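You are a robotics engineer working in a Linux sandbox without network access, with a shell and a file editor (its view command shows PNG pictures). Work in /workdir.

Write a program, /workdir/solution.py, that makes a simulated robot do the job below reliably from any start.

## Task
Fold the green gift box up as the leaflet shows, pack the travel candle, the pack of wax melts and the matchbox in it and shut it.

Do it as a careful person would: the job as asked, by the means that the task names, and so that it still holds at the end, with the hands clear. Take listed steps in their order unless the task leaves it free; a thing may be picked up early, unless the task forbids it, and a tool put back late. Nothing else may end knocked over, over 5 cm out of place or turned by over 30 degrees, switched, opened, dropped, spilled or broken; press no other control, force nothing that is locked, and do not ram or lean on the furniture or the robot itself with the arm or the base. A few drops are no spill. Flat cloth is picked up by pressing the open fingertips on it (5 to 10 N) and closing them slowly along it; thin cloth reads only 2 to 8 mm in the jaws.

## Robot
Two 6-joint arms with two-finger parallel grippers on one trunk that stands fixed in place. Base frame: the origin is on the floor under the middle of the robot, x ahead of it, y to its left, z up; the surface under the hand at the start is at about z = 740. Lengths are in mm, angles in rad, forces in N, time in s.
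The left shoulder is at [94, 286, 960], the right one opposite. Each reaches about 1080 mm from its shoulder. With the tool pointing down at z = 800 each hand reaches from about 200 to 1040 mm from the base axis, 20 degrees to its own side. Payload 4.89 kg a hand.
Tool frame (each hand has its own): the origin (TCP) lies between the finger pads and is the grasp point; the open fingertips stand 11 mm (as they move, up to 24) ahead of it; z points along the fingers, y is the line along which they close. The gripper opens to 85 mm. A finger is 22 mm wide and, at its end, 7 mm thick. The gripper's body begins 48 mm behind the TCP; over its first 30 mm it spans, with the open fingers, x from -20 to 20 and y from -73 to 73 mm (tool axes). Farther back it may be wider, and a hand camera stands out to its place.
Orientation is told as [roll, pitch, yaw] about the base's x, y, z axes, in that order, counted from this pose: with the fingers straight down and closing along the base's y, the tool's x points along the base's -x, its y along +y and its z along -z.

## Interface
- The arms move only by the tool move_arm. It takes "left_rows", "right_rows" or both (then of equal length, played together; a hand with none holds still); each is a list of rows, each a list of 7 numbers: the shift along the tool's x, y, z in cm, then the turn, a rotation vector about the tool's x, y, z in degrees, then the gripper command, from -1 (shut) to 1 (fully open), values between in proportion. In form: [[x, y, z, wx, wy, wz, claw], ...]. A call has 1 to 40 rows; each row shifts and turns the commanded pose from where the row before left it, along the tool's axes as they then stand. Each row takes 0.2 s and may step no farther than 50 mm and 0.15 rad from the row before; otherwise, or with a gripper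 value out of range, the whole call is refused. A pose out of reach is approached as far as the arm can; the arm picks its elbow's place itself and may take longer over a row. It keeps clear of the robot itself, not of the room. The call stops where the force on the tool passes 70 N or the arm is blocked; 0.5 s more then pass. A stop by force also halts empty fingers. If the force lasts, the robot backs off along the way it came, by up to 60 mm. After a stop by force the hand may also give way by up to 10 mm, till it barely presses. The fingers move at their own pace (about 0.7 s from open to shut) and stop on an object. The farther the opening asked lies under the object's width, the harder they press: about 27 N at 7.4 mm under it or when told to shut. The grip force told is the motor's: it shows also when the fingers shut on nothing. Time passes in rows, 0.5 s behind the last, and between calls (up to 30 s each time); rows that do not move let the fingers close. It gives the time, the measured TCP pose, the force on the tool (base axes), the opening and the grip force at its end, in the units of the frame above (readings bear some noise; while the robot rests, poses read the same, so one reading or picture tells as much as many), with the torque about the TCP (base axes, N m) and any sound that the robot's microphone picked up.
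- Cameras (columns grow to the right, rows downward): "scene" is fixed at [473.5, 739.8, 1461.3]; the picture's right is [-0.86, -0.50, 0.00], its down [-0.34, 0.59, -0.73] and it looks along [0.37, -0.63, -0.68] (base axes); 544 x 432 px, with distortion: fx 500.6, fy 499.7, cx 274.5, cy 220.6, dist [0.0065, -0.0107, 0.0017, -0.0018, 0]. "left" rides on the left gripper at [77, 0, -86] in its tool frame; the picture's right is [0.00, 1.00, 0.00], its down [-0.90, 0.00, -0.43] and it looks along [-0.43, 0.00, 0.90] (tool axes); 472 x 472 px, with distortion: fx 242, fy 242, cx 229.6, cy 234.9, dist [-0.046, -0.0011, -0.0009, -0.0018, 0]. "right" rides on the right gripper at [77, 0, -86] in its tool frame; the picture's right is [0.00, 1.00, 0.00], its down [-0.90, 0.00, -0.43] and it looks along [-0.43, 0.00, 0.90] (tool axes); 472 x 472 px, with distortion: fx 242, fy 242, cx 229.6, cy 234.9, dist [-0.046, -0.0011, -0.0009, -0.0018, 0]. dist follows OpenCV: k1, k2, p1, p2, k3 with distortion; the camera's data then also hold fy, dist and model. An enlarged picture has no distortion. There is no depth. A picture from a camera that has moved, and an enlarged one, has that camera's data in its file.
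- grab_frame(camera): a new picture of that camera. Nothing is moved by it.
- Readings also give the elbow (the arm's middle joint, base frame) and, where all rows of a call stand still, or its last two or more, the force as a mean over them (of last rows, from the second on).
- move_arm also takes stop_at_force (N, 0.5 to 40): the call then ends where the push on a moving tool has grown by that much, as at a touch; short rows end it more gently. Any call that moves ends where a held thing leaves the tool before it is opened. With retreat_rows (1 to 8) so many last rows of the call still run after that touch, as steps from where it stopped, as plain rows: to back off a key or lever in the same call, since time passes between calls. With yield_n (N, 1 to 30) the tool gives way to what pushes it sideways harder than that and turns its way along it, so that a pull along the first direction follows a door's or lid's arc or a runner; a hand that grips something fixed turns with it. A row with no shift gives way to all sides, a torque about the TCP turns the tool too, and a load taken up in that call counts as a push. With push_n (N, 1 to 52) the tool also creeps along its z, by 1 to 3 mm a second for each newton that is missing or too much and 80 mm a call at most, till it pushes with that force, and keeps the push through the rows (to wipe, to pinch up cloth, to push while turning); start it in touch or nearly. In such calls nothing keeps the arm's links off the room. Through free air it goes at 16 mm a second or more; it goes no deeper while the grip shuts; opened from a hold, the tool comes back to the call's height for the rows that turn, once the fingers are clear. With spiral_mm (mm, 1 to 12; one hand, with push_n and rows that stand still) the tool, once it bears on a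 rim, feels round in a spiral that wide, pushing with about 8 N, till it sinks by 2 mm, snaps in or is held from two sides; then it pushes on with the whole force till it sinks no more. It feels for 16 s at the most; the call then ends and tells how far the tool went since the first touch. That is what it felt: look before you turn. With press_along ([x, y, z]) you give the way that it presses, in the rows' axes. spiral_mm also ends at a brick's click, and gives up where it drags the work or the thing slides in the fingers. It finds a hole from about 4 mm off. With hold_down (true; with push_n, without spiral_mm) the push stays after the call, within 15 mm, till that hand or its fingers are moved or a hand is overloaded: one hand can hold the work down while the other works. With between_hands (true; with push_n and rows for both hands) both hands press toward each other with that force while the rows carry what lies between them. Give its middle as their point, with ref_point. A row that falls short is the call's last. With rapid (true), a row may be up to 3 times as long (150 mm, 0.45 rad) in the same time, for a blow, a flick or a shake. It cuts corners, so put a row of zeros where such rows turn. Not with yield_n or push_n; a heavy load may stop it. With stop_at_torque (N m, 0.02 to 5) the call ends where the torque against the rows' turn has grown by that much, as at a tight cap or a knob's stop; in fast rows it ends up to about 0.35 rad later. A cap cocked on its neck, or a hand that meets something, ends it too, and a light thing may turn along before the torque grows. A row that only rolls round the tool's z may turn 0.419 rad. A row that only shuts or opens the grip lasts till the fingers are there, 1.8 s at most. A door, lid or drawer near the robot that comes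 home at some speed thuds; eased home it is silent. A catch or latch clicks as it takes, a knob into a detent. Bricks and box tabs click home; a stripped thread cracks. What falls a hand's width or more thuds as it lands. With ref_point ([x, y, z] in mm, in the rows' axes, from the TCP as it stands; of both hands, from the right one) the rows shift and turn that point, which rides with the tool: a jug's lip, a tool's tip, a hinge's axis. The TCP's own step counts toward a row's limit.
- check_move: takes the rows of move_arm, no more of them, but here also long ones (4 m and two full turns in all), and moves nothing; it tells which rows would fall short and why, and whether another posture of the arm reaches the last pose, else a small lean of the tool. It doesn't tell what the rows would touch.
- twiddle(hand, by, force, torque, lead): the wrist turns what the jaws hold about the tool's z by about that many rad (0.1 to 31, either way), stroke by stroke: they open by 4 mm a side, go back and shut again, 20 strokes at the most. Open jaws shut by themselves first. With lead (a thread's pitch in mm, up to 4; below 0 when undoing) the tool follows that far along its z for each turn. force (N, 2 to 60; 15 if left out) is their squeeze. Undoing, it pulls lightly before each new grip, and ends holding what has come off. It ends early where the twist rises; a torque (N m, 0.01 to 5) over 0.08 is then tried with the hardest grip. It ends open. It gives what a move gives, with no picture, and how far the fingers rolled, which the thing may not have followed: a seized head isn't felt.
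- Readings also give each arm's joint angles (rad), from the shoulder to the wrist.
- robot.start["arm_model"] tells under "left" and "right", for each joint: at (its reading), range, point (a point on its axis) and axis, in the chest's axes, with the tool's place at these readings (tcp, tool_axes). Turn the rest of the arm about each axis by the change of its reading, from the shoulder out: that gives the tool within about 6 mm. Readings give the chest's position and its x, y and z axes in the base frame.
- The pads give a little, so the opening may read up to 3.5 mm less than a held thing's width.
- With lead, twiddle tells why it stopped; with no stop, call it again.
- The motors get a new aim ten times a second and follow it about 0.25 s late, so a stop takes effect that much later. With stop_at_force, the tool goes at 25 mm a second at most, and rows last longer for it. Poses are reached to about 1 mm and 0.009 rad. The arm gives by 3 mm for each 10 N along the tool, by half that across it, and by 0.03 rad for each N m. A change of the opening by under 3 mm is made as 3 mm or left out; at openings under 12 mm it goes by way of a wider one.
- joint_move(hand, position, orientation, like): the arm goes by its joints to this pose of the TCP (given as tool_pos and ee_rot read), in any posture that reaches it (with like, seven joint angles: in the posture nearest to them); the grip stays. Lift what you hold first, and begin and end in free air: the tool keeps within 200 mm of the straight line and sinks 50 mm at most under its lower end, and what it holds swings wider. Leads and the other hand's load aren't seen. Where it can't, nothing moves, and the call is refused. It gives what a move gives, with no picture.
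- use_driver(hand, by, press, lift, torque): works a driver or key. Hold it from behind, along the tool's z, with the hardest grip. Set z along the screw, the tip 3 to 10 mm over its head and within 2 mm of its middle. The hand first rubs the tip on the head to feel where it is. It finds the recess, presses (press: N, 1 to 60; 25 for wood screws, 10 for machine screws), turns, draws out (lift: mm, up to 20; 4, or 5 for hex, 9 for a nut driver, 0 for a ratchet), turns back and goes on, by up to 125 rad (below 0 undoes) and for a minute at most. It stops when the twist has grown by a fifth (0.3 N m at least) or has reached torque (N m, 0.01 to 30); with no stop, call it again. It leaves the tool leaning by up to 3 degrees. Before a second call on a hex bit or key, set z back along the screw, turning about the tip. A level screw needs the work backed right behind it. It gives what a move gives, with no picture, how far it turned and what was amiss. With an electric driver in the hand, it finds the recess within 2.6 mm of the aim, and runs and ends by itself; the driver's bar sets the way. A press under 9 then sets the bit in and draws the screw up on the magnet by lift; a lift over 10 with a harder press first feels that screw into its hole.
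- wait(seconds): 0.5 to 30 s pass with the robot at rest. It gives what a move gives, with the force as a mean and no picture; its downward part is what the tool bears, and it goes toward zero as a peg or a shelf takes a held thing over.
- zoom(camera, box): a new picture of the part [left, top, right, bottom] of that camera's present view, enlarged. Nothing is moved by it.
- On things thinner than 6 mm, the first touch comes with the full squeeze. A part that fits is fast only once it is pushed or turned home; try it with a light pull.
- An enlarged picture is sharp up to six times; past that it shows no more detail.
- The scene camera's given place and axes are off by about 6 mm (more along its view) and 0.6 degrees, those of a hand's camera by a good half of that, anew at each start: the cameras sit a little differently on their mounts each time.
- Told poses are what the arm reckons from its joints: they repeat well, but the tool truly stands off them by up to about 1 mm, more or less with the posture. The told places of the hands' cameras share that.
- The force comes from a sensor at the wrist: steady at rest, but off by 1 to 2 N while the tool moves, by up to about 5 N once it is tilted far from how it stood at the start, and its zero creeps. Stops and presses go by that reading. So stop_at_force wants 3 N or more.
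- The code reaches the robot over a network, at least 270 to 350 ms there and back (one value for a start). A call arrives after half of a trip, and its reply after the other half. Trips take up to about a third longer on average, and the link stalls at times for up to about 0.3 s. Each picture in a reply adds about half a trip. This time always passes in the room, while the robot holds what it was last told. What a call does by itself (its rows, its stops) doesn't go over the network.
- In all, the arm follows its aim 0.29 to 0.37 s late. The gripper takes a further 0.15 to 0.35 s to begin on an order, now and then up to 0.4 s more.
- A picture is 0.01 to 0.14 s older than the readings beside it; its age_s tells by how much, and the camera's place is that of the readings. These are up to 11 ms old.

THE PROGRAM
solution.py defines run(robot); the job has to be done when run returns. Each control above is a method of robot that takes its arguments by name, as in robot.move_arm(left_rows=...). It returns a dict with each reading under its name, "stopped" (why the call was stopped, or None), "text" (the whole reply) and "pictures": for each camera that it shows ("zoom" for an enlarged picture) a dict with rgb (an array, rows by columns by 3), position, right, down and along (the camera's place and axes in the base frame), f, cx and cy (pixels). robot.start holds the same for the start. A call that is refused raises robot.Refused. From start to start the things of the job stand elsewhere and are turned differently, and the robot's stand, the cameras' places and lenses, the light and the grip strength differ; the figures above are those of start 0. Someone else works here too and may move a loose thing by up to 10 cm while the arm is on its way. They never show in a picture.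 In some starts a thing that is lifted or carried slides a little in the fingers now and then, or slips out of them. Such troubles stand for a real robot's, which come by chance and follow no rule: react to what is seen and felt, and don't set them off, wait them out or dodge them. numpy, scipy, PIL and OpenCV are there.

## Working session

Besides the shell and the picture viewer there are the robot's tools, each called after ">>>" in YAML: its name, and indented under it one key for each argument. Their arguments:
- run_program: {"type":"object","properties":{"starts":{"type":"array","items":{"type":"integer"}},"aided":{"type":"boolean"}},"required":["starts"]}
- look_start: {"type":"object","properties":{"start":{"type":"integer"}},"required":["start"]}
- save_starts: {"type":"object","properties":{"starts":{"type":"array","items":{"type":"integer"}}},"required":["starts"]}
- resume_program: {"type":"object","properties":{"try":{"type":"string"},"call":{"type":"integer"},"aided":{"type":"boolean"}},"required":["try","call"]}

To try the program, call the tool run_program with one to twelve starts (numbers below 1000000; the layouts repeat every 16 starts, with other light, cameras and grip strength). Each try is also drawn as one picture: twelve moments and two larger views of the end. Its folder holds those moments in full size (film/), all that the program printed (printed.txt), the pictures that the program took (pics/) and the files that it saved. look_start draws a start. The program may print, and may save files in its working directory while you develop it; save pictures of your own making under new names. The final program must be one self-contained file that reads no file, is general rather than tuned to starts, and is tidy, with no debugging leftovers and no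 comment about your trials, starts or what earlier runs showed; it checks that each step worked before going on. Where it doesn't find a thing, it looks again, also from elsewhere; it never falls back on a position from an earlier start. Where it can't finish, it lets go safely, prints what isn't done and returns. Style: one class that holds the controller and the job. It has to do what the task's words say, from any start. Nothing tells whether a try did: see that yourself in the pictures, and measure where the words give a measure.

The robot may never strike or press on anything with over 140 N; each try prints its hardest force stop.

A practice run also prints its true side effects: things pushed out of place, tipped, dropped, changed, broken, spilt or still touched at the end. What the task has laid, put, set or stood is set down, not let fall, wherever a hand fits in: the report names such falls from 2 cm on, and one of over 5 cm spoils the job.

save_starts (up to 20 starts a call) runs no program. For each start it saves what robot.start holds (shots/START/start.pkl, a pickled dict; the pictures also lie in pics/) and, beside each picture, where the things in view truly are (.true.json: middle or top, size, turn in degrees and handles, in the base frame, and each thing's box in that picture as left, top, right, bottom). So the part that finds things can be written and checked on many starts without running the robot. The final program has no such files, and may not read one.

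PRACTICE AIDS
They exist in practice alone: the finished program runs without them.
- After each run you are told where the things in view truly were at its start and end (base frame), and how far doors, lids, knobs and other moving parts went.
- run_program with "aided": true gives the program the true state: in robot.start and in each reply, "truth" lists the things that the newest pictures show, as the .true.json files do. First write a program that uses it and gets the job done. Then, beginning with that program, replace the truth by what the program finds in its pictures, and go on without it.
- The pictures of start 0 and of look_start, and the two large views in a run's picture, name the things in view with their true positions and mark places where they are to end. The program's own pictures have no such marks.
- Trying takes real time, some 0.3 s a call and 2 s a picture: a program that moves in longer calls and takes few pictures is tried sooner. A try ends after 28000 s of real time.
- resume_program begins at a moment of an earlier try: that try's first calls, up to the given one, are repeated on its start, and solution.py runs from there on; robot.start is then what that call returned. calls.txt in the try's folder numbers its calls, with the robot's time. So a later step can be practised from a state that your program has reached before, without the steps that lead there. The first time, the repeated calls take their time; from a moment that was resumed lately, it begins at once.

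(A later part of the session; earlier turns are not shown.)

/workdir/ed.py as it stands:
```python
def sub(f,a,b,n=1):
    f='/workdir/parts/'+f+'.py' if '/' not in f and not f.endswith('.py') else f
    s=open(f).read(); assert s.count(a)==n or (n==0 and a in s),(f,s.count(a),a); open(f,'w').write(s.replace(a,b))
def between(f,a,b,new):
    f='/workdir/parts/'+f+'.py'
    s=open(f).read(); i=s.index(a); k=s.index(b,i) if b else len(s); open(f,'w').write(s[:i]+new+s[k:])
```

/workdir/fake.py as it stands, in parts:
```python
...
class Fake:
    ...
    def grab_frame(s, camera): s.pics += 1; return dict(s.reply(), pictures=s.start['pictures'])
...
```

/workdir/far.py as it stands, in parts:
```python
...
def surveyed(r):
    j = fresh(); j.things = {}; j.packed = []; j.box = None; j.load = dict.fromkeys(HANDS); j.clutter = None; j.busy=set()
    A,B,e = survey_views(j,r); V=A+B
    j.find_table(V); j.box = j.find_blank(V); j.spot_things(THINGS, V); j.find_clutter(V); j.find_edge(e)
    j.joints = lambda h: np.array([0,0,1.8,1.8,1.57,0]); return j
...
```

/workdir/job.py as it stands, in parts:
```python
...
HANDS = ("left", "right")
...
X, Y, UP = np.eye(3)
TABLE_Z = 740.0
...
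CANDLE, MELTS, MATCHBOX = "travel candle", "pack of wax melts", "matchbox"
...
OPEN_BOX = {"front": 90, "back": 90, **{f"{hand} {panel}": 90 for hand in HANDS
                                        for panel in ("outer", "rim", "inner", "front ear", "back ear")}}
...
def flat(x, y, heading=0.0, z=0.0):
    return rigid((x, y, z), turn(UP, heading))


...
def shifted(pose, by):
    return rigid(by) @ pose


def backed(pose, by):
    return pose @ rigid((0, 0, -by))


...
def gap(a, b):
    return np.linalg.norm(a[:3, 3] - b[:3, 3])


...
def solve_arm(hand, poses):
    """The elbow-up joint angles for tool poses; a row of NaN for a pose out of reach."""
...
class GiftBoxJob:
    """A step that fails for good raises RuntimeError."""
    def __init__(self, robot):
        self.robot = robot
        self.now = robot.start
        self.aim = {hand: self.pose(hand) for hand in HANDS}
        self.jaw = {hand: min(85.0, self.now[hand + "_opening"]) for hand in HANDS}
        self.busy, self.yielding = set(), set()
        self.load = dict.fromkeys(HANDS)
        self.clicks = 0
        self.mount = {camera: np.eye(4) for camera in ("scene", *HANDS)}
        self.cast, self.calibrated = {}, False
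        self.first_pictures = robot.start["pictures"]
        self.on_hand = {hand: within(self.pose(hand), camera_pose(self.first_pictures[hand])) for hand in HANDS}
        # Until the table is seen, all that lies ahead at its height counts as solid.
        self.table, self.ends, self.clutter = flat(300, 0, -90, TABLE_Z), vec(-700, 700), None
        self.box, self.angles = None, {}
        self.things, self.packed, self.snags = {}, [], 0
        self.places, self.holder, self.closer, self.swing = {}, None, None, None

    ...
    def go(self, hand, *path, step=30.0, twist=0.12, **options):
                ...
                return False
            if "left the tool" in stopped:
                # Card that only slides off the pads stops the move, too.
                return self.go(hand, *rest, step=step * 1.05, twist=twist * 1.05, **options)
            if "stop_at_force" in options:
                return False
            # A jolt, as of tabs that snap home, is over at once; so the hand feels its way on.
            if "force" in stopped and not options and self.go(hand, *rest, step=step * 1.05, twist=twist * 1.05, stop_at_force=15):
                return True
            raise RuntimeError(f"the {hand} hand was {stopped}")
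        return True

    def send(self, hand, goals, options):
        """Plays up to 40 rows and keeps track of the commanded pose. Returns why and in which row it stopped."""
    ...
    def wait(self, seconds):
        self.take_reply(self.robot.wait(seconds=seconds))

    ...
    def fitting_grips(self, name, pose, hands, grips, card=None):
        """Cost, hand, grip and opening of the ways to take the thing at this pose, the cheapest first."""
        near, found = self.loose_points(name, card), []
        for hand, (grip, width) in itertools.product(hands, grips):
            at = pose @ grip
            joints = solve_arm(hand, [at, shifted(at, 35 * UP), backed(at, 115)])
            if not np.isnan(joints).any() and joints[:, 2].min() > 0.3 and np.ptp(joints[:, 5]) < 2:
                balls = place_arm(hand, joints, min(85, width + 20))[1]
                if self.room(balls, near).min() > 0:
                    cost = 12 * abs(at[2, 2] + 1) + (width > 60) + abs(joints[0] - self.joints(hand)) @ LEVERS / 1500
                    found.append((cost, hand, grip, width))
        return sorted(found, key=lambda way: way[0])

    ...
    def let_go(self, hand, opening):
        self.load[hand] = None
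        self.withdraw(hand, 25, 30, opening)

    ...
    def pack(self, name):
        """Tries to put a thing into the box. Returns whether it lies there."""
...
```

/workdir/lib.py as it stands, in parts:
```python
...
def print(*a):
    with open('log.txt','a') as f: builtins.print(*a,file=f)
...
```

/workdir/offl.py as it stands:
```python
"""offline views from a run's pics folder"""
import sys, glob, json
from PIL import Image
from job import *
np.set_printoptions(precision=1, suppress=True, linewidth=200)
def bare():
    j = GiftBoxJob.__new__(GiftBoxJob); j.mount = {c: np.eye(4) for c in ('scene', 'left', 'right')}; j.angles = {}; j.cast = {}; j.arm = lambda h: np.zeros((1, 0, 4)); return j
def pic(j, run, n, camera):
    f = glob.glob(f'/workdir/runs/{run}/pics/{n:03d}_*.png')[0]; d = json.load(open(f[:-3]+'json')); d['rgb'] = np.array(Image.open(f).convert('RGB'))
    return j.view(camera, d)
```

View /tmp/a.png

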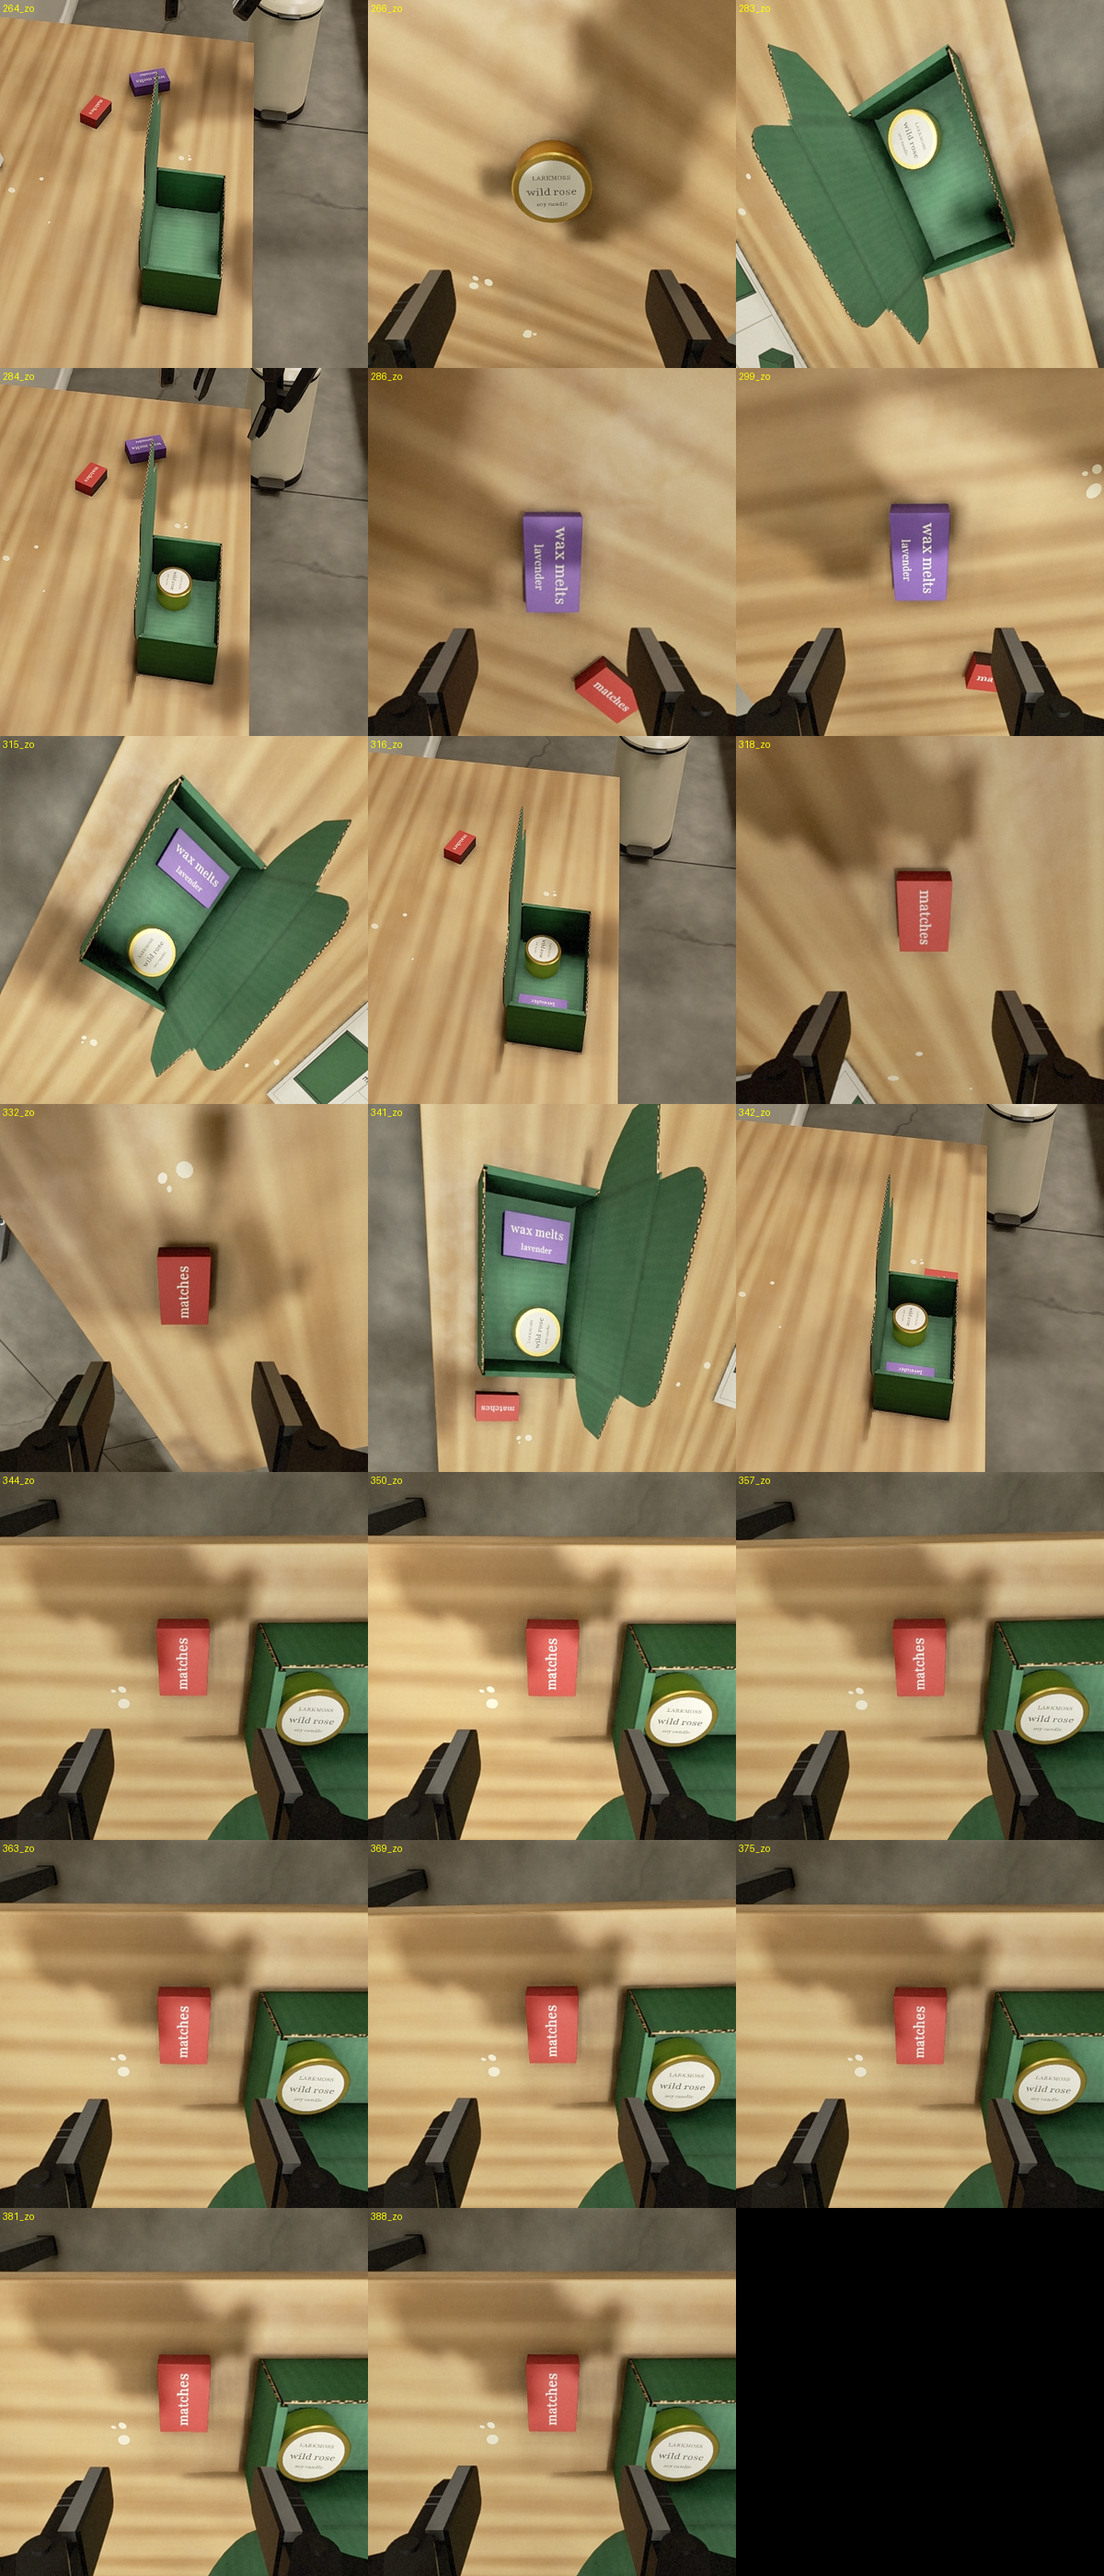

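```bash
cd /workdir; python3 - <<'EOF'
from ed import *
sub('f_things','''            joints = solve_arm(hand, [at, shifted(at, 35 * UP), backed(at, 115)])
''','''            if sum(gap(at, miss) < 30 and abs(at[:3, 1] @ miss[:3, 1]) > 0.9 for miss in self.hindered) > 1:
                continue
            joints = solve_arm(hand, [at, shifted(at, 35 * UP), backed(at, 115)])
''')
sub('f_things','''        """Cost, hand, grip and opening of the ways to take the thing at this pose, the cheapest first."""
''','''        """Cost, hand, grip and opening of the ways to take the thing at this pose, the cheapest first. Where the
        fingers have twice met something on their way down, they must close along another line."""
''')
sub('f_things','''                    return True
        self.let_go(hand, min(85, width + 20))
''','''                    return True
        else:
            self.hindered.append(at)
        self.let_go(hand, min(85, width + 20))
''')
sub('c_move','''        self.things, self.packed, self.snags = {}, [], 0
''','''        self.things, self.packed, self.hindered, self.snags = {}, [], [], 0
''')
EOF
./build; sed -i 's/j.cast = {};/j.cast = {}; j.hindered = [];/' offl.py
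cat > miss_solution.py <<'EOF'
import sys, os; sys.path.insert(0,'/workdir')
def run(robot):
    here=os.getcwd(); os.chdir('/workdir')
    import far
    from job import GiftBoxJob, flat, TABLE_Z, OPEN_BOX, CANDLE, MELTS, MATCHBOX, HANDS, heading_of
    s=far.surveyed('087_start745'); os.chdir(here)
    class R:
        start=dict(robot.wait(seconds=0.5), pictures={c: robot.grab_frame(camera=c)['pictures'][c] for c in ('scene','left','right')})
        def __getattr__(self,k): return getattr(robot,k)
    j=GiftBoxJob(R()); j.table,j.ends,j.clutter,j.things,j.cast=s.table,s.ends,s.clutter,s.things,s.cast
    j.box=flat(746,140,-90,TABLE_Z); j.angles=dict(OPEN_BOX); j.packed=[CANDLE,MELTS]; j.things[CANDLE]=flat(760,93,0,755); j.closer='left'; j.calibrated=True
    j.things[MELTS]=flat(753,189,0,751); j.things[MATCHBOX]=flat(717,-5,179,748.5)
    send=j.send
    def logged(hand,goals,options):
        r=send(hand,goals,options)
        if options: print(hand,len(goals),(r[0] or '')[:40],j.now[hand+'_tool_pos'],goals[-1][0][:3,3].round(),j.now[hand+'_ft_force'],j.now[hand+'_moment'])
        return r
    j.send=logged
    for k in range(8):
        if j.pack(MATCHBOX): print('packed',k); break
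EOF
cp miss_solution.py solution.py
```

```text
(no output)
```

>>> resume_program:
  try: "087_start745"
  call: 298

```text
start 745: the program ran to its end; ended at 896 s after 43 calls; force stops 0; side effects: none; picture: runs/088_start745/film.png
truly, at the start (base frame, mm): green gift box middle [833.0, 138.0, 741.0], turned 55.0 degrees; travel candle middle [919.0, 521.0, 753.0], turned 122.0 degrees; green gift box inside top [830.0, 140.0, 742.0], turned 55.0 degrees; pack of wax melts middle [837.0, -109.0, 749.0], turned 22.0 degrees; matchbox middle [932.0, -132.0, 748.0], turned 69.0 degrees; green gift box tuck flap middle [632.0, 278.0, 741.0], turned to -0.0 degrees (shut 90.0, open 0.0); green gift box right lid wing middle [756.0, 320.0, 741.0], turned to 0.0 degrees (shut 90.0, open 0.0); green gift box lid middle [697.0, 233.0, 741.0], turned to -0.0 degrees (shut 90.0, open 0.0); green gift box right back ear middle [830.0, 277.0, 741.0], turned to 0.0 degrees (shut 90.0, open 0.0); green gift box back wall middle [764.0, 186.0, 741.0], turned to -0.0 degrees (shut 90.0, open 0.0); green gift box left lid wing middle [636.0, 148.0, 741.0], turned to 0.0 degrees (shut 90.0, open 0.0); green gift box right outer wall middle [902.0, 237.0, 741.0], turned to -0.0 degrees (shut 90.0, open 0.0); green gift box left back ear middle [702.0, 93.0, 741.0], turned to 0.0 degrees (shut 90.0, open 0.0); green gift box right wall top middle [921.0, 264.0, 741.0], turned to 0.0 degrees (shut 90.0, open 0.0); green gift box right inner wall middle [939.0, 290.0, 741.0], turned to 0.0 degrees (shut 90.0, open 0.0); green gift box left inner wall middle [727.0, -14.0, 741.0], turned to 0.0 degrees (shut 90.0, open 0.0)
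truly, at the end (base frame, mm): green gift box middle [746.0, 140.0, 741.0], turned -90.0 degrees; travel candle middle [760.0, 93.0, 755.0], turned 86.0 degrees; green gift box inside top [750.0, 140.0, 742.0], turned -90.0 degrees; pack of wax melts middle [753.0, 191.0, 751.0], turned -2.0 degrees; matchbox middle [729.0, 142.0, 750.0], turned -179.0 degrees; green gift box tuck flap middle [804.0, 140.0, 933.0], turned to 0.7 degrees (shut 90.0, open 0.0); green gift box lid middle [802.0, 140.0, 853.0], turned to -1.0 degrees (shut 90.0, open 0.0); green gift box left lid wing middle [802.0, 245.0, 855.0], turned to 0.1 degrees (shut 90.0, open 0.0); green gift box right lid wing middle [802.0, 35.0, 855.0], turned to 0.2 degrees (shut 90.0, open 0.0); green gift box left wall top middle [746.0, 229.0, 801.0], turned to 88.5 degrees (shut 90.0, open 0.0); green gift box right wall top middle [747.0, 51.0, 801.0], turned to 88.5 degrees (shut 90.0, open 0.0); green gift box back wall middle [800.0, 140.0, 771.0], turned to 89.4 degrees (shut 90.0, open 0.0); green gift box front wall middle [692.0, 140.0, 771.0], turned to 89.4 degrees (shut 90.0, open 0.0); green gift box left inner wall middle [746.0, 226.0, 772.0], turned to 90.8 degrees (shut 90.0, open 0.0); green gift box left outer wall middle [746.0, 231.0, 771.0], turned to 89.5 degrees (shut 90.0, open 0.0); green gift box left back ear middle [776.0, 229.0, 770.0], turned to 89.5 degrees (shut 90.0, open 0.0)
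truly, parts that move: green gift box tuck flap turns from 90 (shut) to 0 (open) degrees: -0 at the start, -0.1 to 1 on the way, 0.7 at the end; green gift box right lid wing turns from 90 (shut) to 0 (open) degrees: 0 at the start, 0 to 0.2 on the way, 0.2 at the end; green gift box lid turns from 90 (shut) to 0 (open) degrees: -0 at the start, -1 to 0.3 on the way, -1 at the end; green gift box right back ear turns from 90 (shut) to 0 (open) degrees: 0 at the start, 0 to 160.5 on the way, 89.5 at the end; green gift box back wall turns from 90 (shut) to 0 (open) degrees: -0 at the start, -1.5 to 138.3 on the way, 89.4 at the end; green gift box left lid wing turns from 90 (shut) to 0 (open) degrees: 0 at the start, 0 to 0.2 on the way, 0.1 at the end; green gift box right outer wall turns from 90 (shut) to 0 (open) degrees: -0 at the start, -0.6 to 90.6 on the way, 89.6 at the end; green gift box left back ear turns from 90 (shut) to 0 (open) degrees: 0 at the start, -0.1 to 162.9 on the way, 89.5 at the end
left 6 stopped in row 6 (left hand): the force  [709.1, -7.6, 777.4] [710.  -8. 770.] [0.2, 0.5, 0.0] [-0.09, 0.04, -0.03]
left 6 stopped in row 6 (left hand): the force  [707.5, -6.7, 778.2] [709.  -7. 770.] [0.7, 0.1, 0.2] [-0.04, 0.1, -0.01]
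left 6  [719.1, -4.1, 767.4] [718.  -4. 767.] [0.0, 0.0, 0.2] [0.01, 0.01, 0.01]
left 8  [711.7, -105.6, 776.8] [ 711. -106.  776.] [0.3, 0.2, 0.2] [-0.02, 0.06, 0.01]
left 8 stopped in row 8 (left hand): the force  [712.1, -105.5, 767.6] [ 711. -106.  765.] [0.0, 0.2, 0.8] [0.0, -0.02, 0.02]
left 6  [705.2, -108.5, 769.9] [ 705. -109.  770.] [0.2, 0.7, -0.4] [-0.1, 0.05, -0.01]
left 14  [722.0, 141.8, 787.8] [722. 142. 788.] [-0.1, 0.5, -0.3] [-0.07, -0.01, -0.02]
left 8 stopped in row 8 (left hand): the force  [722.0, 142.0, 777.7] [722. 142. 777.] [0.0, 0.2, 0.1] [-0.04, 0.02, -0.02]
packed 3
```

```bash
cd /workdir; cp job.py solution.py
```

```text
(no output)
```

```bash
cd /workdir && ./build; cmp job.py solution.py && cp solution.py good_089.py && wc solution.py && python3 -m py_compile solution.py && echo ok; ls
```

```text
  1998  13146 108613 solution.py
ok
__pycache__
build
cand_082.py
dev.py
dev_solution.py
drop_solution.py
drops.txt
ed.py
edgecheck.py
endsheet.py
fake.py
far.py
far2.py
geo.py
gfake.py
good_040.py
good_045.py
good_048.py
good_049.py
good_052.py
good_067.py
good_072.py
good_073.py
good_082.py
good_084.py
good_087.py
good_089.py
guard_solution.py
guardstat.py
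job.py
lg
lib.py
lid_solution.py
miss_solution.py
offl.py
old
ovl.py
packloop.py
packstat.py
parts
parts_074
parts_082
peek_solution.py
pick.py
pics
planstat.py
probe2_solution.py
probe_solution.py
ps.py
rake_solution.py
rfake.py
runs
scan.py
sheet
shots
sm
solution.py
stages.py
start0
surv.py
survstat.py
tab683.py
tabcol.py
tabcol2.py
tabcol3.py
tabdata.py
tabstat.py
takes.py
```

>>> run_program:
  starts: [760,761,762,763,764,765,766,767,768,769,770,771]

```text
start 760: the program ran to its end; ended at 989 s after 332 calls; force stops 0; side effects: none; picture: runs/089_start760/film.png
truly, at the start (base frame, mm): green gift box middle [754.0, 198.0, 741.0], turned -150.0 degrees; travel candle middle [1022.0, 209.0, 753.0], turned -24.0 degrees; green gift box inside top [756.0, 195.0, 742.0], turned -150.0 degrees; pack of wax melts middle [800.0, -167.0, 749.0], turned -13.0 degrees; matchbox middle [623.0, -9.0, 748.0], turned 17.0 degrees; green gift box right front ear middle [616.0, 213.0, 741.0], turned to -0.0 degrees (shut 90.0, open 0.0); green gift box front wall middle [712.0, 270.0, 741.0], turned to 0.0 degrees (shut 90.0, open 0.0); green gift box right outer wall middle [649.0, 138.0, 741.0], turned to -0.0 degrees (shut 90.0, open 0.0); green gift box right wall top middle [621.0, 121.0, 741.0], turned to 0.0 degrees (shut 90.0, open 0.0); green gift box right inner wall middle [594.0, 105.0, 741.0], turned to 0.0 degrees (shut 90.0, open 0.0); green gift box right lid wing middle [747.0, 1.0, 741.0], turned to 0.0 degrees (shut 90.0, open 0.0); green gift box left front ear middle [809.0, 325.0, 741.0], turned to -0.0 degrees (shut 90.0, open 0.0); green gift box right back ear middle [698.0, 71.0, 741.0], turned to 0.0 degrees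 (shut 90.0, open 0.0); green gift box tuck flap middle [877.0, -14.0, 741.0], turned to -0.0 degrees (shut 90.0, open 0.0); pillar candle middle [813.0, -417.0, 795.0], turned 135.0 degrees; green gift box lid middle [837.0, 55.0, 741.0], turned to -0.0 degrees (shut 90.0, open 0.0)
truly, at the end (base frame, mm): green gift box middle [684.0, 125.0, 741.0], turned -105.0 degrees; travel candle middle [686.0, 76.0, 755.0], turned -46.0 degrees; green gift box inside top [687.0, 124.0, 742.0], turned -105.0 degrees; pack of wax melts middle [702.0, 169.0, 751.0], turned -16.0 degrees; matchbox middle [671.0, 134.0, 750.0], turned -14.0 degrees; green gift box right wall top middle [660.0, 39.0, 801.0], turned to 87.3 degrees (shut 90.0, open 0.0); green gift box right back ear middle [689.0, 32.0, 769.0], turned to 89.6 degrees (shut 90.0, open 0.0); green gift box right outer wall middle [660.0, 37.0, 771.0], turned to 89.6 degrees (shut 90.0, open 0.0); green gift box right lid wing middle [662.0, 46.0, 777.0], turned to 91.4 degrees (shut 90.0, open 0.0); green gift box right inner wall middle [661.0, 42.0, 772.0], turned to 93.0 degrees (shut 90.0, open 0.0); green gift box right front ear middle [631.0, 47.0, 770.0], turned to 89.6 degrees (shut 90.0, open 0.0); green gift box lid middle [684.0, 125.0, 799.0], turned to 91.1 degrees (shut 90.0, open 0.0); green gift box back wall middle [735.0, 111.0, 771.0], turned to 91.1 degrees (shut 90.0, open 0.0); green gift box tuck flap middle [634.0, 138.0, 770.0], turned to 88.5 degrees (shut 90.0, open 0.0); green gift box front wall middle [632.0, 139.0, 771.0], turned to 89.3 degrees (shut 90.0, open 0.0); green gift box left wall top middle [707.0, 211.0, 801.0], turned to 88.5 degrees (shut 90.0, open 0.0)
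truly, parts that move: green gift box right front ear turns from 90 (shut) to 0 (open) degrees: -0 at the start, -4.5 to 155 on the way, 89.6 at the end; green gift box front wall turns from 90 (shut) to 0 (open) degrees: 0 at the start, -16.2 to 141.7 on the way, 89.3 at the end; green gift box right outer wall turns from 90 (shut) to 0 (open) degrees: -0 at the start, -0.4 to 90.4 on the way, 89.6 at the end; green gift box right wall top turns from 90 (shut) to 0 (open) degrees: 0 at the start, 0 to 102.5 on the way, 87.3 at the end; green gift box right inner wall turns from 90 (shut) to 0 (open) degrees: 0 at the start, 0 to 94.9 on the way, 93 at the end; green gift box right lid wing turns from 90 (shut) to 0 (open) degrees: 0 at the start, 0 to 154.5 on the way, 91.4 at the end; green gift box left front ear turns from 90 (shut) to 0 (open) degrees: -0 at the start, -1.3 to 156.4 on the way, 89.5 at the end; green gift box right back ear turns from 90 (shut) to 0 (open) degrees: 0 at the start, -0.1 to 160.7 on the way, 89.6 at the end
The matchbox has slipped from the right hand.
The box is folded, packed and shut.

start 761: the program ran to its end; ended at 1025 s after 358 calls; force stops 0; side effects: none; picture: runs/089_start761/film.png
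truly, at the start (base frame, mm): green gift box middle [833.0, 138.0, 741.0], turned 55.0 degrees; travel candle middle [919.0, 521.0, 753.0], turned 122.0 degrees; green gift box inside top [830.0, 140.0, 742.0], turned 55.0 degrees; pack of wax melts middle [837.0, -109.0, 749.0], turned 22.0 degrees; matchbox middle [932.0, -132.0, 748.0], turned 69.0 degrees; green gift box tuck flap middle [632.0, 278.0, 741.0], turned to -0.0 degrees (shut 90.0, open 0.0); green gift box left inner wall middle [727.0, -14.0, 741.0], turned to 0.0 degrees (shut 90.0, open 0.0); green gift box lid middle [697.0, 233.0, 741.0], turned to -0.0 degrees (shut 90.0, open 0.0); green gift box left lid wing middle [636.0, 148.0, 741.0], turned to 0.0 degrees (shut 90.0, open 0.0); green gift box left wall top middle [745.0, 12.0, 741.0], turned to 0.0 degrees (shut 90.0, open 0.0); green gift box right lid wing middle [756.0, 320.0, 741.0], turned to 0.0 degrees (shut 90.0, open 0.0); green gift box left outer wall middle [764.0, 39.0, 741.0], turned to -0.0 degrees (shut 90.0, open 0.0); green gift box left front ear middle [836.0, -1.0, 741.0], turned to -0.0 degrees (shut 90.0, open 0.0); green gift box back wall middle [764.0, 186.0, 741.0], turned to -0.0 degrees (shut 90.0, open 0.0); green gift box left back ear middle [702.0, 93.0, 741.0], turned to 0.0 degrees (shut 90.0, open 0.0); green gift box right back ear middle [830.0, 277.0, 741.0], turned to 0.0 degrees (shut 90.0, open 0.0)
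truly, at the end (base frame, mm): green gift box middle [743.0, 140.0, 741.0], turned -90.0 degrees; travel candle middle [756.0, 94.0, 755.0], turned 87.0 degrees; green gift box inside top [747.0, 140.0, 742.0], turned -90.0 degrees; pack of wax melts middle [736.0, 192.0, 751.0], turned 4.0 degrees; green gift box right wall top middle [744.0, 51.0, 801.0], turned to 89.0 degrees (shut 90.0, open 0.0); green gift box right front ear middle [713.0, 51.0, 770.0], turned to 90.0 degrees (shut 90.0, open 0.0); green gift box right outer wall middle [744.0, 49.0, 771.0], turned to 89.6 degrees (shut 90.0, open 0.0); green gift box right lid wing middle [743.0, 57.0, 777.0], turned to 90.6 degrees (shut 90.0, open 0.0); green gift box right inner wall middle [744.0, 53.0, 772.0], turned to 91.3 degrees (shut 90.0, open 0.0); green gift box right back ear middle [773.0, 51.0, 769.0], turned to 90.0 degrees (shut 90.0, open 0.0); green gift box lid middle [743.0, 140.0, 799.0], turned to 91.0 degrees (shut 90.0, open 0.0); green gift box front wall middle [689.0, 139.0, 771.0], turned to 89.3 degrees (shut 90.0, open 0.0); green gift box tuck flap middle [691.0, 139.0, 770.0], turned to 88.5 degrees (shut 90.0, open 0.0); green gift box back wall middle [796.0, 140.0, 771.0], turned to 91.0 degrees (shut 90.0, open 0.0); green gift box left wall top middle [742.0, 228.0, 801.0], turned to 89.1 degrees (shut 90.0, open 0.0); green gift box left back ear middle [772.0, 228.0, 769.0], turned to 89.5 degrees (shut 90.0, open 0.0)
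truly, parts that move: green gift box tuck flap turns from 90 (shut) to 0 (open) degrees: -0 at the start, -0 to 119.4 on the way, 88.5 at the end; green gift box left inner wall turns from 90 (shut) to 0 (open) degrees: 0 at the start, 0 to 99.1 on the way, 91 at the end; green gift box lid turns from 90 (shut) to 0 (open) degrees: -0 at the start, -23.5 to 91.1 on the way, 91 at the end; green gift box left lid wing turns from 90 (shut) to 0 (open) degrees: 0 at the start, 0 to 152.7 on the way, 90 at the end; green gift box left wall top turns from 90 (shut) to 0 (open) degrees: 0 at the start, 0 to 102.4 on the way, 89.1 at the end; green gift box right lid wing turns from 90 (shut) to 0 (open) degrees: 0 at the start, 0 to 153.5 on the way, 90.6 at the end; green gift box left outer wall turns from 90 (shut) to 0 (open) degrees: -0 at the start, -1.2 to 90.4 on the way, 89.6 at the end; green gift box left front ear turns from 90 (shut) to 0 (open) degrees: -0 at the start, -4.8 to 154.1 on the way, 89.5 at the end
The box is folded, packed and shut.

start 762: the program ran to its end; ended at 963 s after 339 calls; force stops 0; side effects: none; picture: runs/089_start762/film.png
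truly, at the start (base frame, mm): green gift box middle [728.0, 94.0, 741.0], turned -67.0 degrees; travel candle middle [904.0, 563.0, 753.0], turned 62.0 degrees; green gift box inside top [732.0, 96.0, 742.0], turned -67.0 degrees; pack of wax melts middle [756.0, -161.0, 749.0], turned 41.0 degrees; matchbox middle [641.0, -277.0, 748.0], turned 120.0 degrees; green gift box right front ear middle [697.0, -41.0, 741.0], turned to -0.0 degrees (shut 90.0, open 0.0); green gift box left inner wall middle [656.0, 265.0, 741.0], turned to 0.0 degrees (shut 90.0, open 0.0); green gift box right inner wall middle [800.0, -76.0, 741.0], turned to 0.0 degrees (shut 90.0, open 0.0); green gift box left wall top middle [669.0, 236.0, 741.0], turned to 0.0 degrees (shut 90.0, open 0.0); green gift box right wall top middle [788.0, -47.0, 741.0], turned to 0.0 degrees (shut 90.0, open 0.0); green gift box left front ear middle [609.0, 166.0, 741.0], turned to -0.0 degrees (shut 90.0, open 0.0); green gift box left outer wall middle [681.0, 206.0, 741.0], turned to -0.0 degrees (shut 90.0, open 0.0); green gift box right outer wall middle [776.0, -17.0, 741.0], turned to -0.0 degrees (shut 90.0, open 0.0); green gift box left back ear middle [760.0, 229.0, 741.0], turned to 0.0 degrees (shut 90.0, open 0.0); green gift box front wall middle [652.0, 62.0, 741.0], turned to 0.0 degrees (shut 90.0, open 0.0); green gift box right back ear middle [847.0, 23.0, 741.0], turned to 0.0 degrees (shut 90.0, open 0.0)
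truly, at the end (base frame, mm): green gift box middle [698.0, 99.0, 741.0], turned -86.0 degrees; travel candle middle [719.0, 51.0, 755.0], turned 65.0 degrees; green gift box inside top [702.0, 99.0, 742.0], turned -86.0 degrees; pack of wax melts middle [700.0, 150.0, 751.0], turned 3.0 degrees; green gift box right wall top middle [705.0, 10.0, 801.0], turned to 88.6 degrees (shut 90.0, open 0.0); green gift box right outer wall middle [705.0, 8.0, 771.0], turned to 89.6 degrees (shut 90.0, open 0.0); green gift box right back ear middle [734.0, 13.0, 769.0], turned to 89.9 degrees (shut 90.0, open 0.0); green gift box right lid wing middle [704.0, 17.0, 777.0], turned to 91.0 degrees (shut 90.0, open 0.0); green gift box right inner wall middle [705.0, 13.0, 772.0], turned to 91.8 degrees (shut 90.0, open 0.0); green gift box right front ear middle [674.0, 8.0, 770.0], turned to 89.8 degrees (shut 90.0, open 0.0); green gift box lid middle [698.0, 99.0, 799.0], turned to 91.1 degrees (shut 90.0, open 0.0); green gift box back wall middle [751.0, 103.0, 771.0], turned to 91.0 degrees (shut 90.0, open 0.0); green gift box tuck flap middle [646.0, 95.0, 770.0], turned to 88.5 degrees (shut 90.0, open 0.0); green gift box front wall middle [644.0, 95.0, 771.0], turned to 89.4 degrees (shut 90.0, open 0.0); green gift box left wall top middle [691.0, 187.0, 801.0], turned to 89.1 degrees (shut 90.0, open 0.0); green gift box left lid wing middle [691.0, 180.0, 777.0], turned to 91.7 degrees (shut 90.0, open 0.0)
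truly, parts that move: green gift box right front ear turns from 90 (shut) to 0 (open) degrees: -0 at the start, -3.5 to 157 on the way, 89.8 at the end; green gift box left inner wall turns from 90 (shut) to 0 (open) degrees: 0 at the start, 0 to 97.2 on the way, 90.8 at the end; green gift box right inner wall turns from 90 (shut) to 0 (open) degrees: 0 at the start, 0 to 106 on the way, 91.8 at the end; green gift box left wall top turns from 90 (shut) to 0 (open) degrees: 0 at the start, 0 to 98.1 on the way, 89.1 at the end; green gift box right wall top turns from 90 (shut) to 0 (open) degrees: 0 at the start, 0 to 102.2 on the way, 88.6 at the end; green gift box left front ear turns from 90 (shut) to 0 (open) degrees: -0 at the start, -1.3 to 155.3 on the way, 89.5 at the end; green gift box left outer wall turns from 90 (shut) to 0 (open) degrees: -0 at the start, -0 to 90.5 on the way, 89.6 at the end; green gift box right outer wall turns from 90 (shut) to 0 (open) degrees: -0 at the start, -0 to 90.5 on the way, 89.6 at the end
The box is folded, packed and shut.

start 763: the program ran to its end; ended at 966 s after 328 calls; force stops 0; side effects: none; picture: runs/089_start763/film.png
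truly, at the start (base frame, mm): green gift box middle [748.0, 208.0, 741.0], turned -73.0 degrees; travel candle middle [841.0, 484.0, 753.0], turned 104.0 degrees; green gift box inside top [751.0, 209.0, 742.0], turned -73.0 degrees; pack of wax melts middle [722.0, -182.0, 749.0], turned -71.0 degrees; matchbox middle [910.0, -59.0, 748.0], turned -24.0 degrees; green gift box left front ear middle [636.0, 290.0, 741.0], turned to -0.0 degrees (shut 90.0, open 0.0); green gift box left inner wall middle [692.0, 384.0, 741.0], turned to 0.0 degrees (shut 90.0, open 0.0); green gift box left wall top middle [702.0, 354.0, 741.0], turned to 0.0 degrees (shut 90.0, open 0.0); green gift box left outer wall middle [711.0, 323.0, 741.0], turned to -0.0 degrees (shut 90.0, open 0.0); green gift box front wall middle [668.0, 183.0, 741.0], turned to 0.0 degrees (shut 90.0, open 0.0); green gift box right front ear middle [703.0, 76.0, 741.0], turned to -0.0 degrees (shut 90.0, open 0.0)
truly, at the end (base frame, mm): green gift box middle [701.0, 213.0, 741.0], turned -90.0 degrees; travel candle middle [715.0, 166.0, 755.0], turned 93.0 degrees; green gift box inside top [705.0, 213.0, 742.0], turned -90.0 degrees; pack of wax melts middle [707.0, 264.0, 751.0], turned 0.0 degrees; green gift box right wall top middle [701.0, 124.0, 801.0], turned to 88.6 degrees (shut 90.0, open 0.0); green gift box right front ear middle [671.0, 124.0, 770.0], turned to 89.7 degrees (shut 90.0, open 0.0); green gift box right outer wall middle [701.0, 122.0, 771.0], turned to 89.6 degrees (shut 90.0, open 0.0); green gift box right lid wing middle [701.0, 130.0, 777.0], turned to 90.3 degrees (shut 90.0, open 0.0); green gift box right inner wall middle [701.0, 126.0, 772.0], turned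 to 91.7 degrees (shut 90.0, open 0.0); green gift box right back ear middle [730.0, 124.0, 769.0], turned to 89.8 degrees (shut 90.0, open 0.0); green gift box lid middle [701.0, 213.0, 799.0], turned to 91.0 degrees (shut 90.0, open 0.0); green gift box front wall middle [647.0, 213.0, 771.0], turned to 89.3 degrees (shut 90.0, open 0.0); green gift box tuck flap middle [649.0, 213.0, 770.0], turned to 88.6 degrees (shut 90.0, open 0.0); green gift box back wall middle [754.0, 213.0, 771.0], turned to 91.1 degrees (shut 90.0, open 0.0); pillar candle middle [1160.0, 600.0, 800.0], turned 180.0 degrees; green gift box left wall top middle [701.0, 301.0, 801.0], turned to 88.5 degrees (shut 90.0, open 0.0)
truly, parts that move: green gift box left front ear turns from 90 (shut) to 0 (open) degrees: -0 at the start, -1.3 to 155.7 on the way, 89.5 at the end; green gift box left inner wall turns from 90 (shut) to 0 (open) degrees: 0 at the start, 0 to 105.4 on the way, 91.7 at the end; green gift box left wall top turns from 90 (shut) to 0 (open) degrees: 0 at the start, 0 to 98.8 on the way, 88.5 at the end; green gift box left outer wall turns from 90 (shut) to 0 (open) degrees: -0 at the start, -0.6 to 90.6 on the way, 89.6 at the end; green gift box front wall turns from 90 (shut) to 0 (open) degrees: 0 at the start, -16.3 to 141.7 on the way, 89.3 at the end; green gift box right front ear turns from 90 (shut) to 0 (open) degrees: -0 at the start, -4.6 to 155.2 on the way, 89.7 at the end; green gift box left back ear turns from 90 (shut) to 0 (open) degrees: 0 at the start, 0 to 161.9 on the way, 89.5 at the end; green gift box back wall turns from 90 (shut) to 0 (open) degrees: -0 at the start, -0.6 to 138.3 on the way, 91.1 at the end
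The box is folded, packed and shut.

start 764: the program ran to its end; ended at 902 s after 321 calls; force stops 0; side effects: none; picture: runs/089_start764/film.png
truly, at the start (base frame, mm): green gift box middle [721.0, 20.0, 741.0], turned -88.0 degrees; travel candle middle [937.0, 387.0, 753.0], turned 25.0 degrees; green gift box inside top [725.0, 21.0, 742.0], turned -88.0 degrees; pack of wax melts middle [914.0, -263.0, 749.0], turned -16.0 degrees; matchbox middle [844.0, -174.0, 748.0], turned 133.0 degrees; green gift box left front ear middle [635.0, 130.0, 741.0], turned to -0.0 degrees (shut 90.0, open 0.0); green gift box right inner wall middle [727.0, -165.0, 741.0], turned to 0.0 degrees (shut 90.0, open 0.0); green gift box left inner wall middle [715.0, 205.0, 741.0], turned to 0.0 degrees (shut 90.0, open 0.0); green gift box right front ear middle [643.0, -94.0, 741.0], turned to -0.0 degrees (shut 90.0, open 0.0); green gift box right wall top middle [726.0, -133.0, 741.0], turned to 0.0 degrees (shut 90.0, open 0.0); green gift box left wall top middle [716.0, 174.0, 741.0], turned to 0.0 degrees (shut 90.0, open 0.0); green gift box left outer wall middle [717.0, 141.0, 741.0], turned to -0.0 degrees (shut 90.0, open 0.0); green gift box front wall middle [638.0, 18.0, 741.0], turned to 0.0 degrees (shut 90.0, open 0.0); green gift box right outer wall middle [725.0, -100.0, 741.0], turned to -0.0 degrees (shut 90.0, open 0.0); green gift box left back ear middle [799.0, 135.0, 741.0], turned to 0.0 degrees (shut 90.0, open 0.0); green gift box right back ear middle [806.0, -89.0, 741.0], turned to 0.0 degrees (shut 90.0, open 0.0)
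truly, at the end (base frame, mm): green gift box middle [699.0, 59.0, 741.0], turned -90.0 degrees; travel candle middle [716.0, 13.0, 755.0], turned 25.0 degrees; green gift box inside top [703.0, 59.0, 742.0], turned -90.0 degrees; pack of wax melts middle [708.0, 110.0, 751.0], turned -5.0 degrees; matchbox middle [685.0, 64.0, 750.0], turned 179.0 degrees; green gift box right wall top middle [698.0, -30.0, 801.0], turned to 89.2 degrees (shut 90.0, open 0.0); green gift box right back ear middle [727.0, -30.0, 769.0], turned to 89.8 degrees (shut 90.0, open 0.0); green gift box right outer wall middle [698.0, -32.0, 771.0], turned to 89.6 degrees (shut 90.0, open 0.0); green gift box right lid wing middle [698.0, -23.0, 777.0], turned to 92.2 degrees (shut 90.0, open 0.0); green gift box right inner wall middle [698.0, -28.0, 772.0], turned to 91.2 degrees (shut 90.0, open 0.0); green gift box right front ear middle [668.0, -29.0, 770.0], turned to 89.7 degrees (shut 90.0, open 0.0); green gift box lid middle [699.0, 59.0, 799.0], turned to 91.0 degrees (shut 90.0, open 0.0); green gift box back wall middle [752.0, 58.0, 771.0], turned to 91.1 degrees (shut 90.0, open 0.0); green gift box tuck flap middle [647.0, 59.0, 770.0], turned to 88.6 degrees (shut 90.0, open 0.0); green gift box front wall middle [645.0, 59.0, 771.0], turned to 89.3 degrees (shut 90.0, open 0.0); green gift box left wall top middle [700.0, 148.0, 801.0], turned to 88.9 degrees (shut 90.0, open 0.0)
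truly, parts that move: green gift box left front ear turns from 90 (shut) to 0 (open) degrees: -0 at the start, -4.2 to 156.2 on the way, 89.5 at the end; green gift box right inner wall turns from 90 (shut) to 0 (open) degrees: 0 at the start, 0 to 98.5 on the way, 91.2 at the end; green gift box left inner wall turns from 90 (shut) to 0 (open) degrees: 0 at the start, 0 to 105.1 on the way, 91.2 at the end; green gift box right front ear turns from 90 (shut) to 0 (open) degrees: -0 at the start, -1.3 to 154.6 on the way, 89.7 at the end; green gift box right wall top turns from 90 (shut) to 0 (open) degrees: 0 at the start, 0 to 98.5 on the way, 89.2 at the end; green gift box left wall top turns from 90 (shut) to 0 (open) degrees: 0 at the start, 0 to 101.8 on the way, 88.9 at the end; green gift box left outer wall turns from 90 (shut) to 0 (open) degrees: -0 at the start, -0 to 90.5 on the way, 89.6 at the end; green gift box front wall turns from 90 (shut) to 0 (open) degrees: 0 at the start, -17 to 141.4 on the way, 89.3 at the end
The box is folded, packed and shut.

start 765: the program ran to its end; ended at 1062 s after 360 calls; force stops 0; side effects: none; picture: runs/089_start765/film.png
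truly, at the start (base frame, mm): green gift box middle [639.0, -489.0, 741.0], turned -83.0 degrees; travel candle middle [901.0, -233.0, 753.0], turned 76.0 degrees; green gift box inside top [643.0, -489.0, 742.0], turned -83.0 degrees; pack of wax melts middle [407.0, -792.0, 749.0], turned -95.0 degrees; matchbox middle [459.0, -533.0, 748.0], turned 36.0 degrees; green gift box right front ear middle [570.0, -610.0, 741.0], turned to -0.0 degrees (shut 90.0, open 0.0); green gift box front wall middle [556.0, -499.0, 741.0], turned to 0.0 degrees (shut 90.0, open 0.0); green gift box right outer wall middle [653.0, -610.0, 741.0], turned to -0.0 degrees (shut 90.0, open 0.0); green gift box right wall top middle [657.0, -642.0, 741.0], turned to 0.0 degrees (shut 90.0, open 0.0); green gift box right inner wall middle [660.0, -673.0, 741.0], turned to 0.0 degrees (shut 90.0, open 0.0); green gift box left front ear middle [544.0, -388.0, 741.0], turned to -0.0 degrees (shut 90.0, open 0.0); green gift box left inner wall middle [617.0, -306.0, 741.0], turned to 0.0 degrees (shut 90.0, open 0.0); green gift box right back ear middle [733.0, -591.0, 741.0], turned to 0.0 degrees (shut 90.0, open 0.0); green gift box back wall middle [722.0, -480.0, 741.0], turned to -0.0 degrees (shut 90.0, open 0.0); green gift box left wall top middle [621.0, -337.0, 741.0], turned to 0.0 degrees (shut 90.0, open 0.0); green gift box left outer wall middle [625.0, -369.0, 741.0], turned to -0.0 degrees (shut 90.0, open 0.0)
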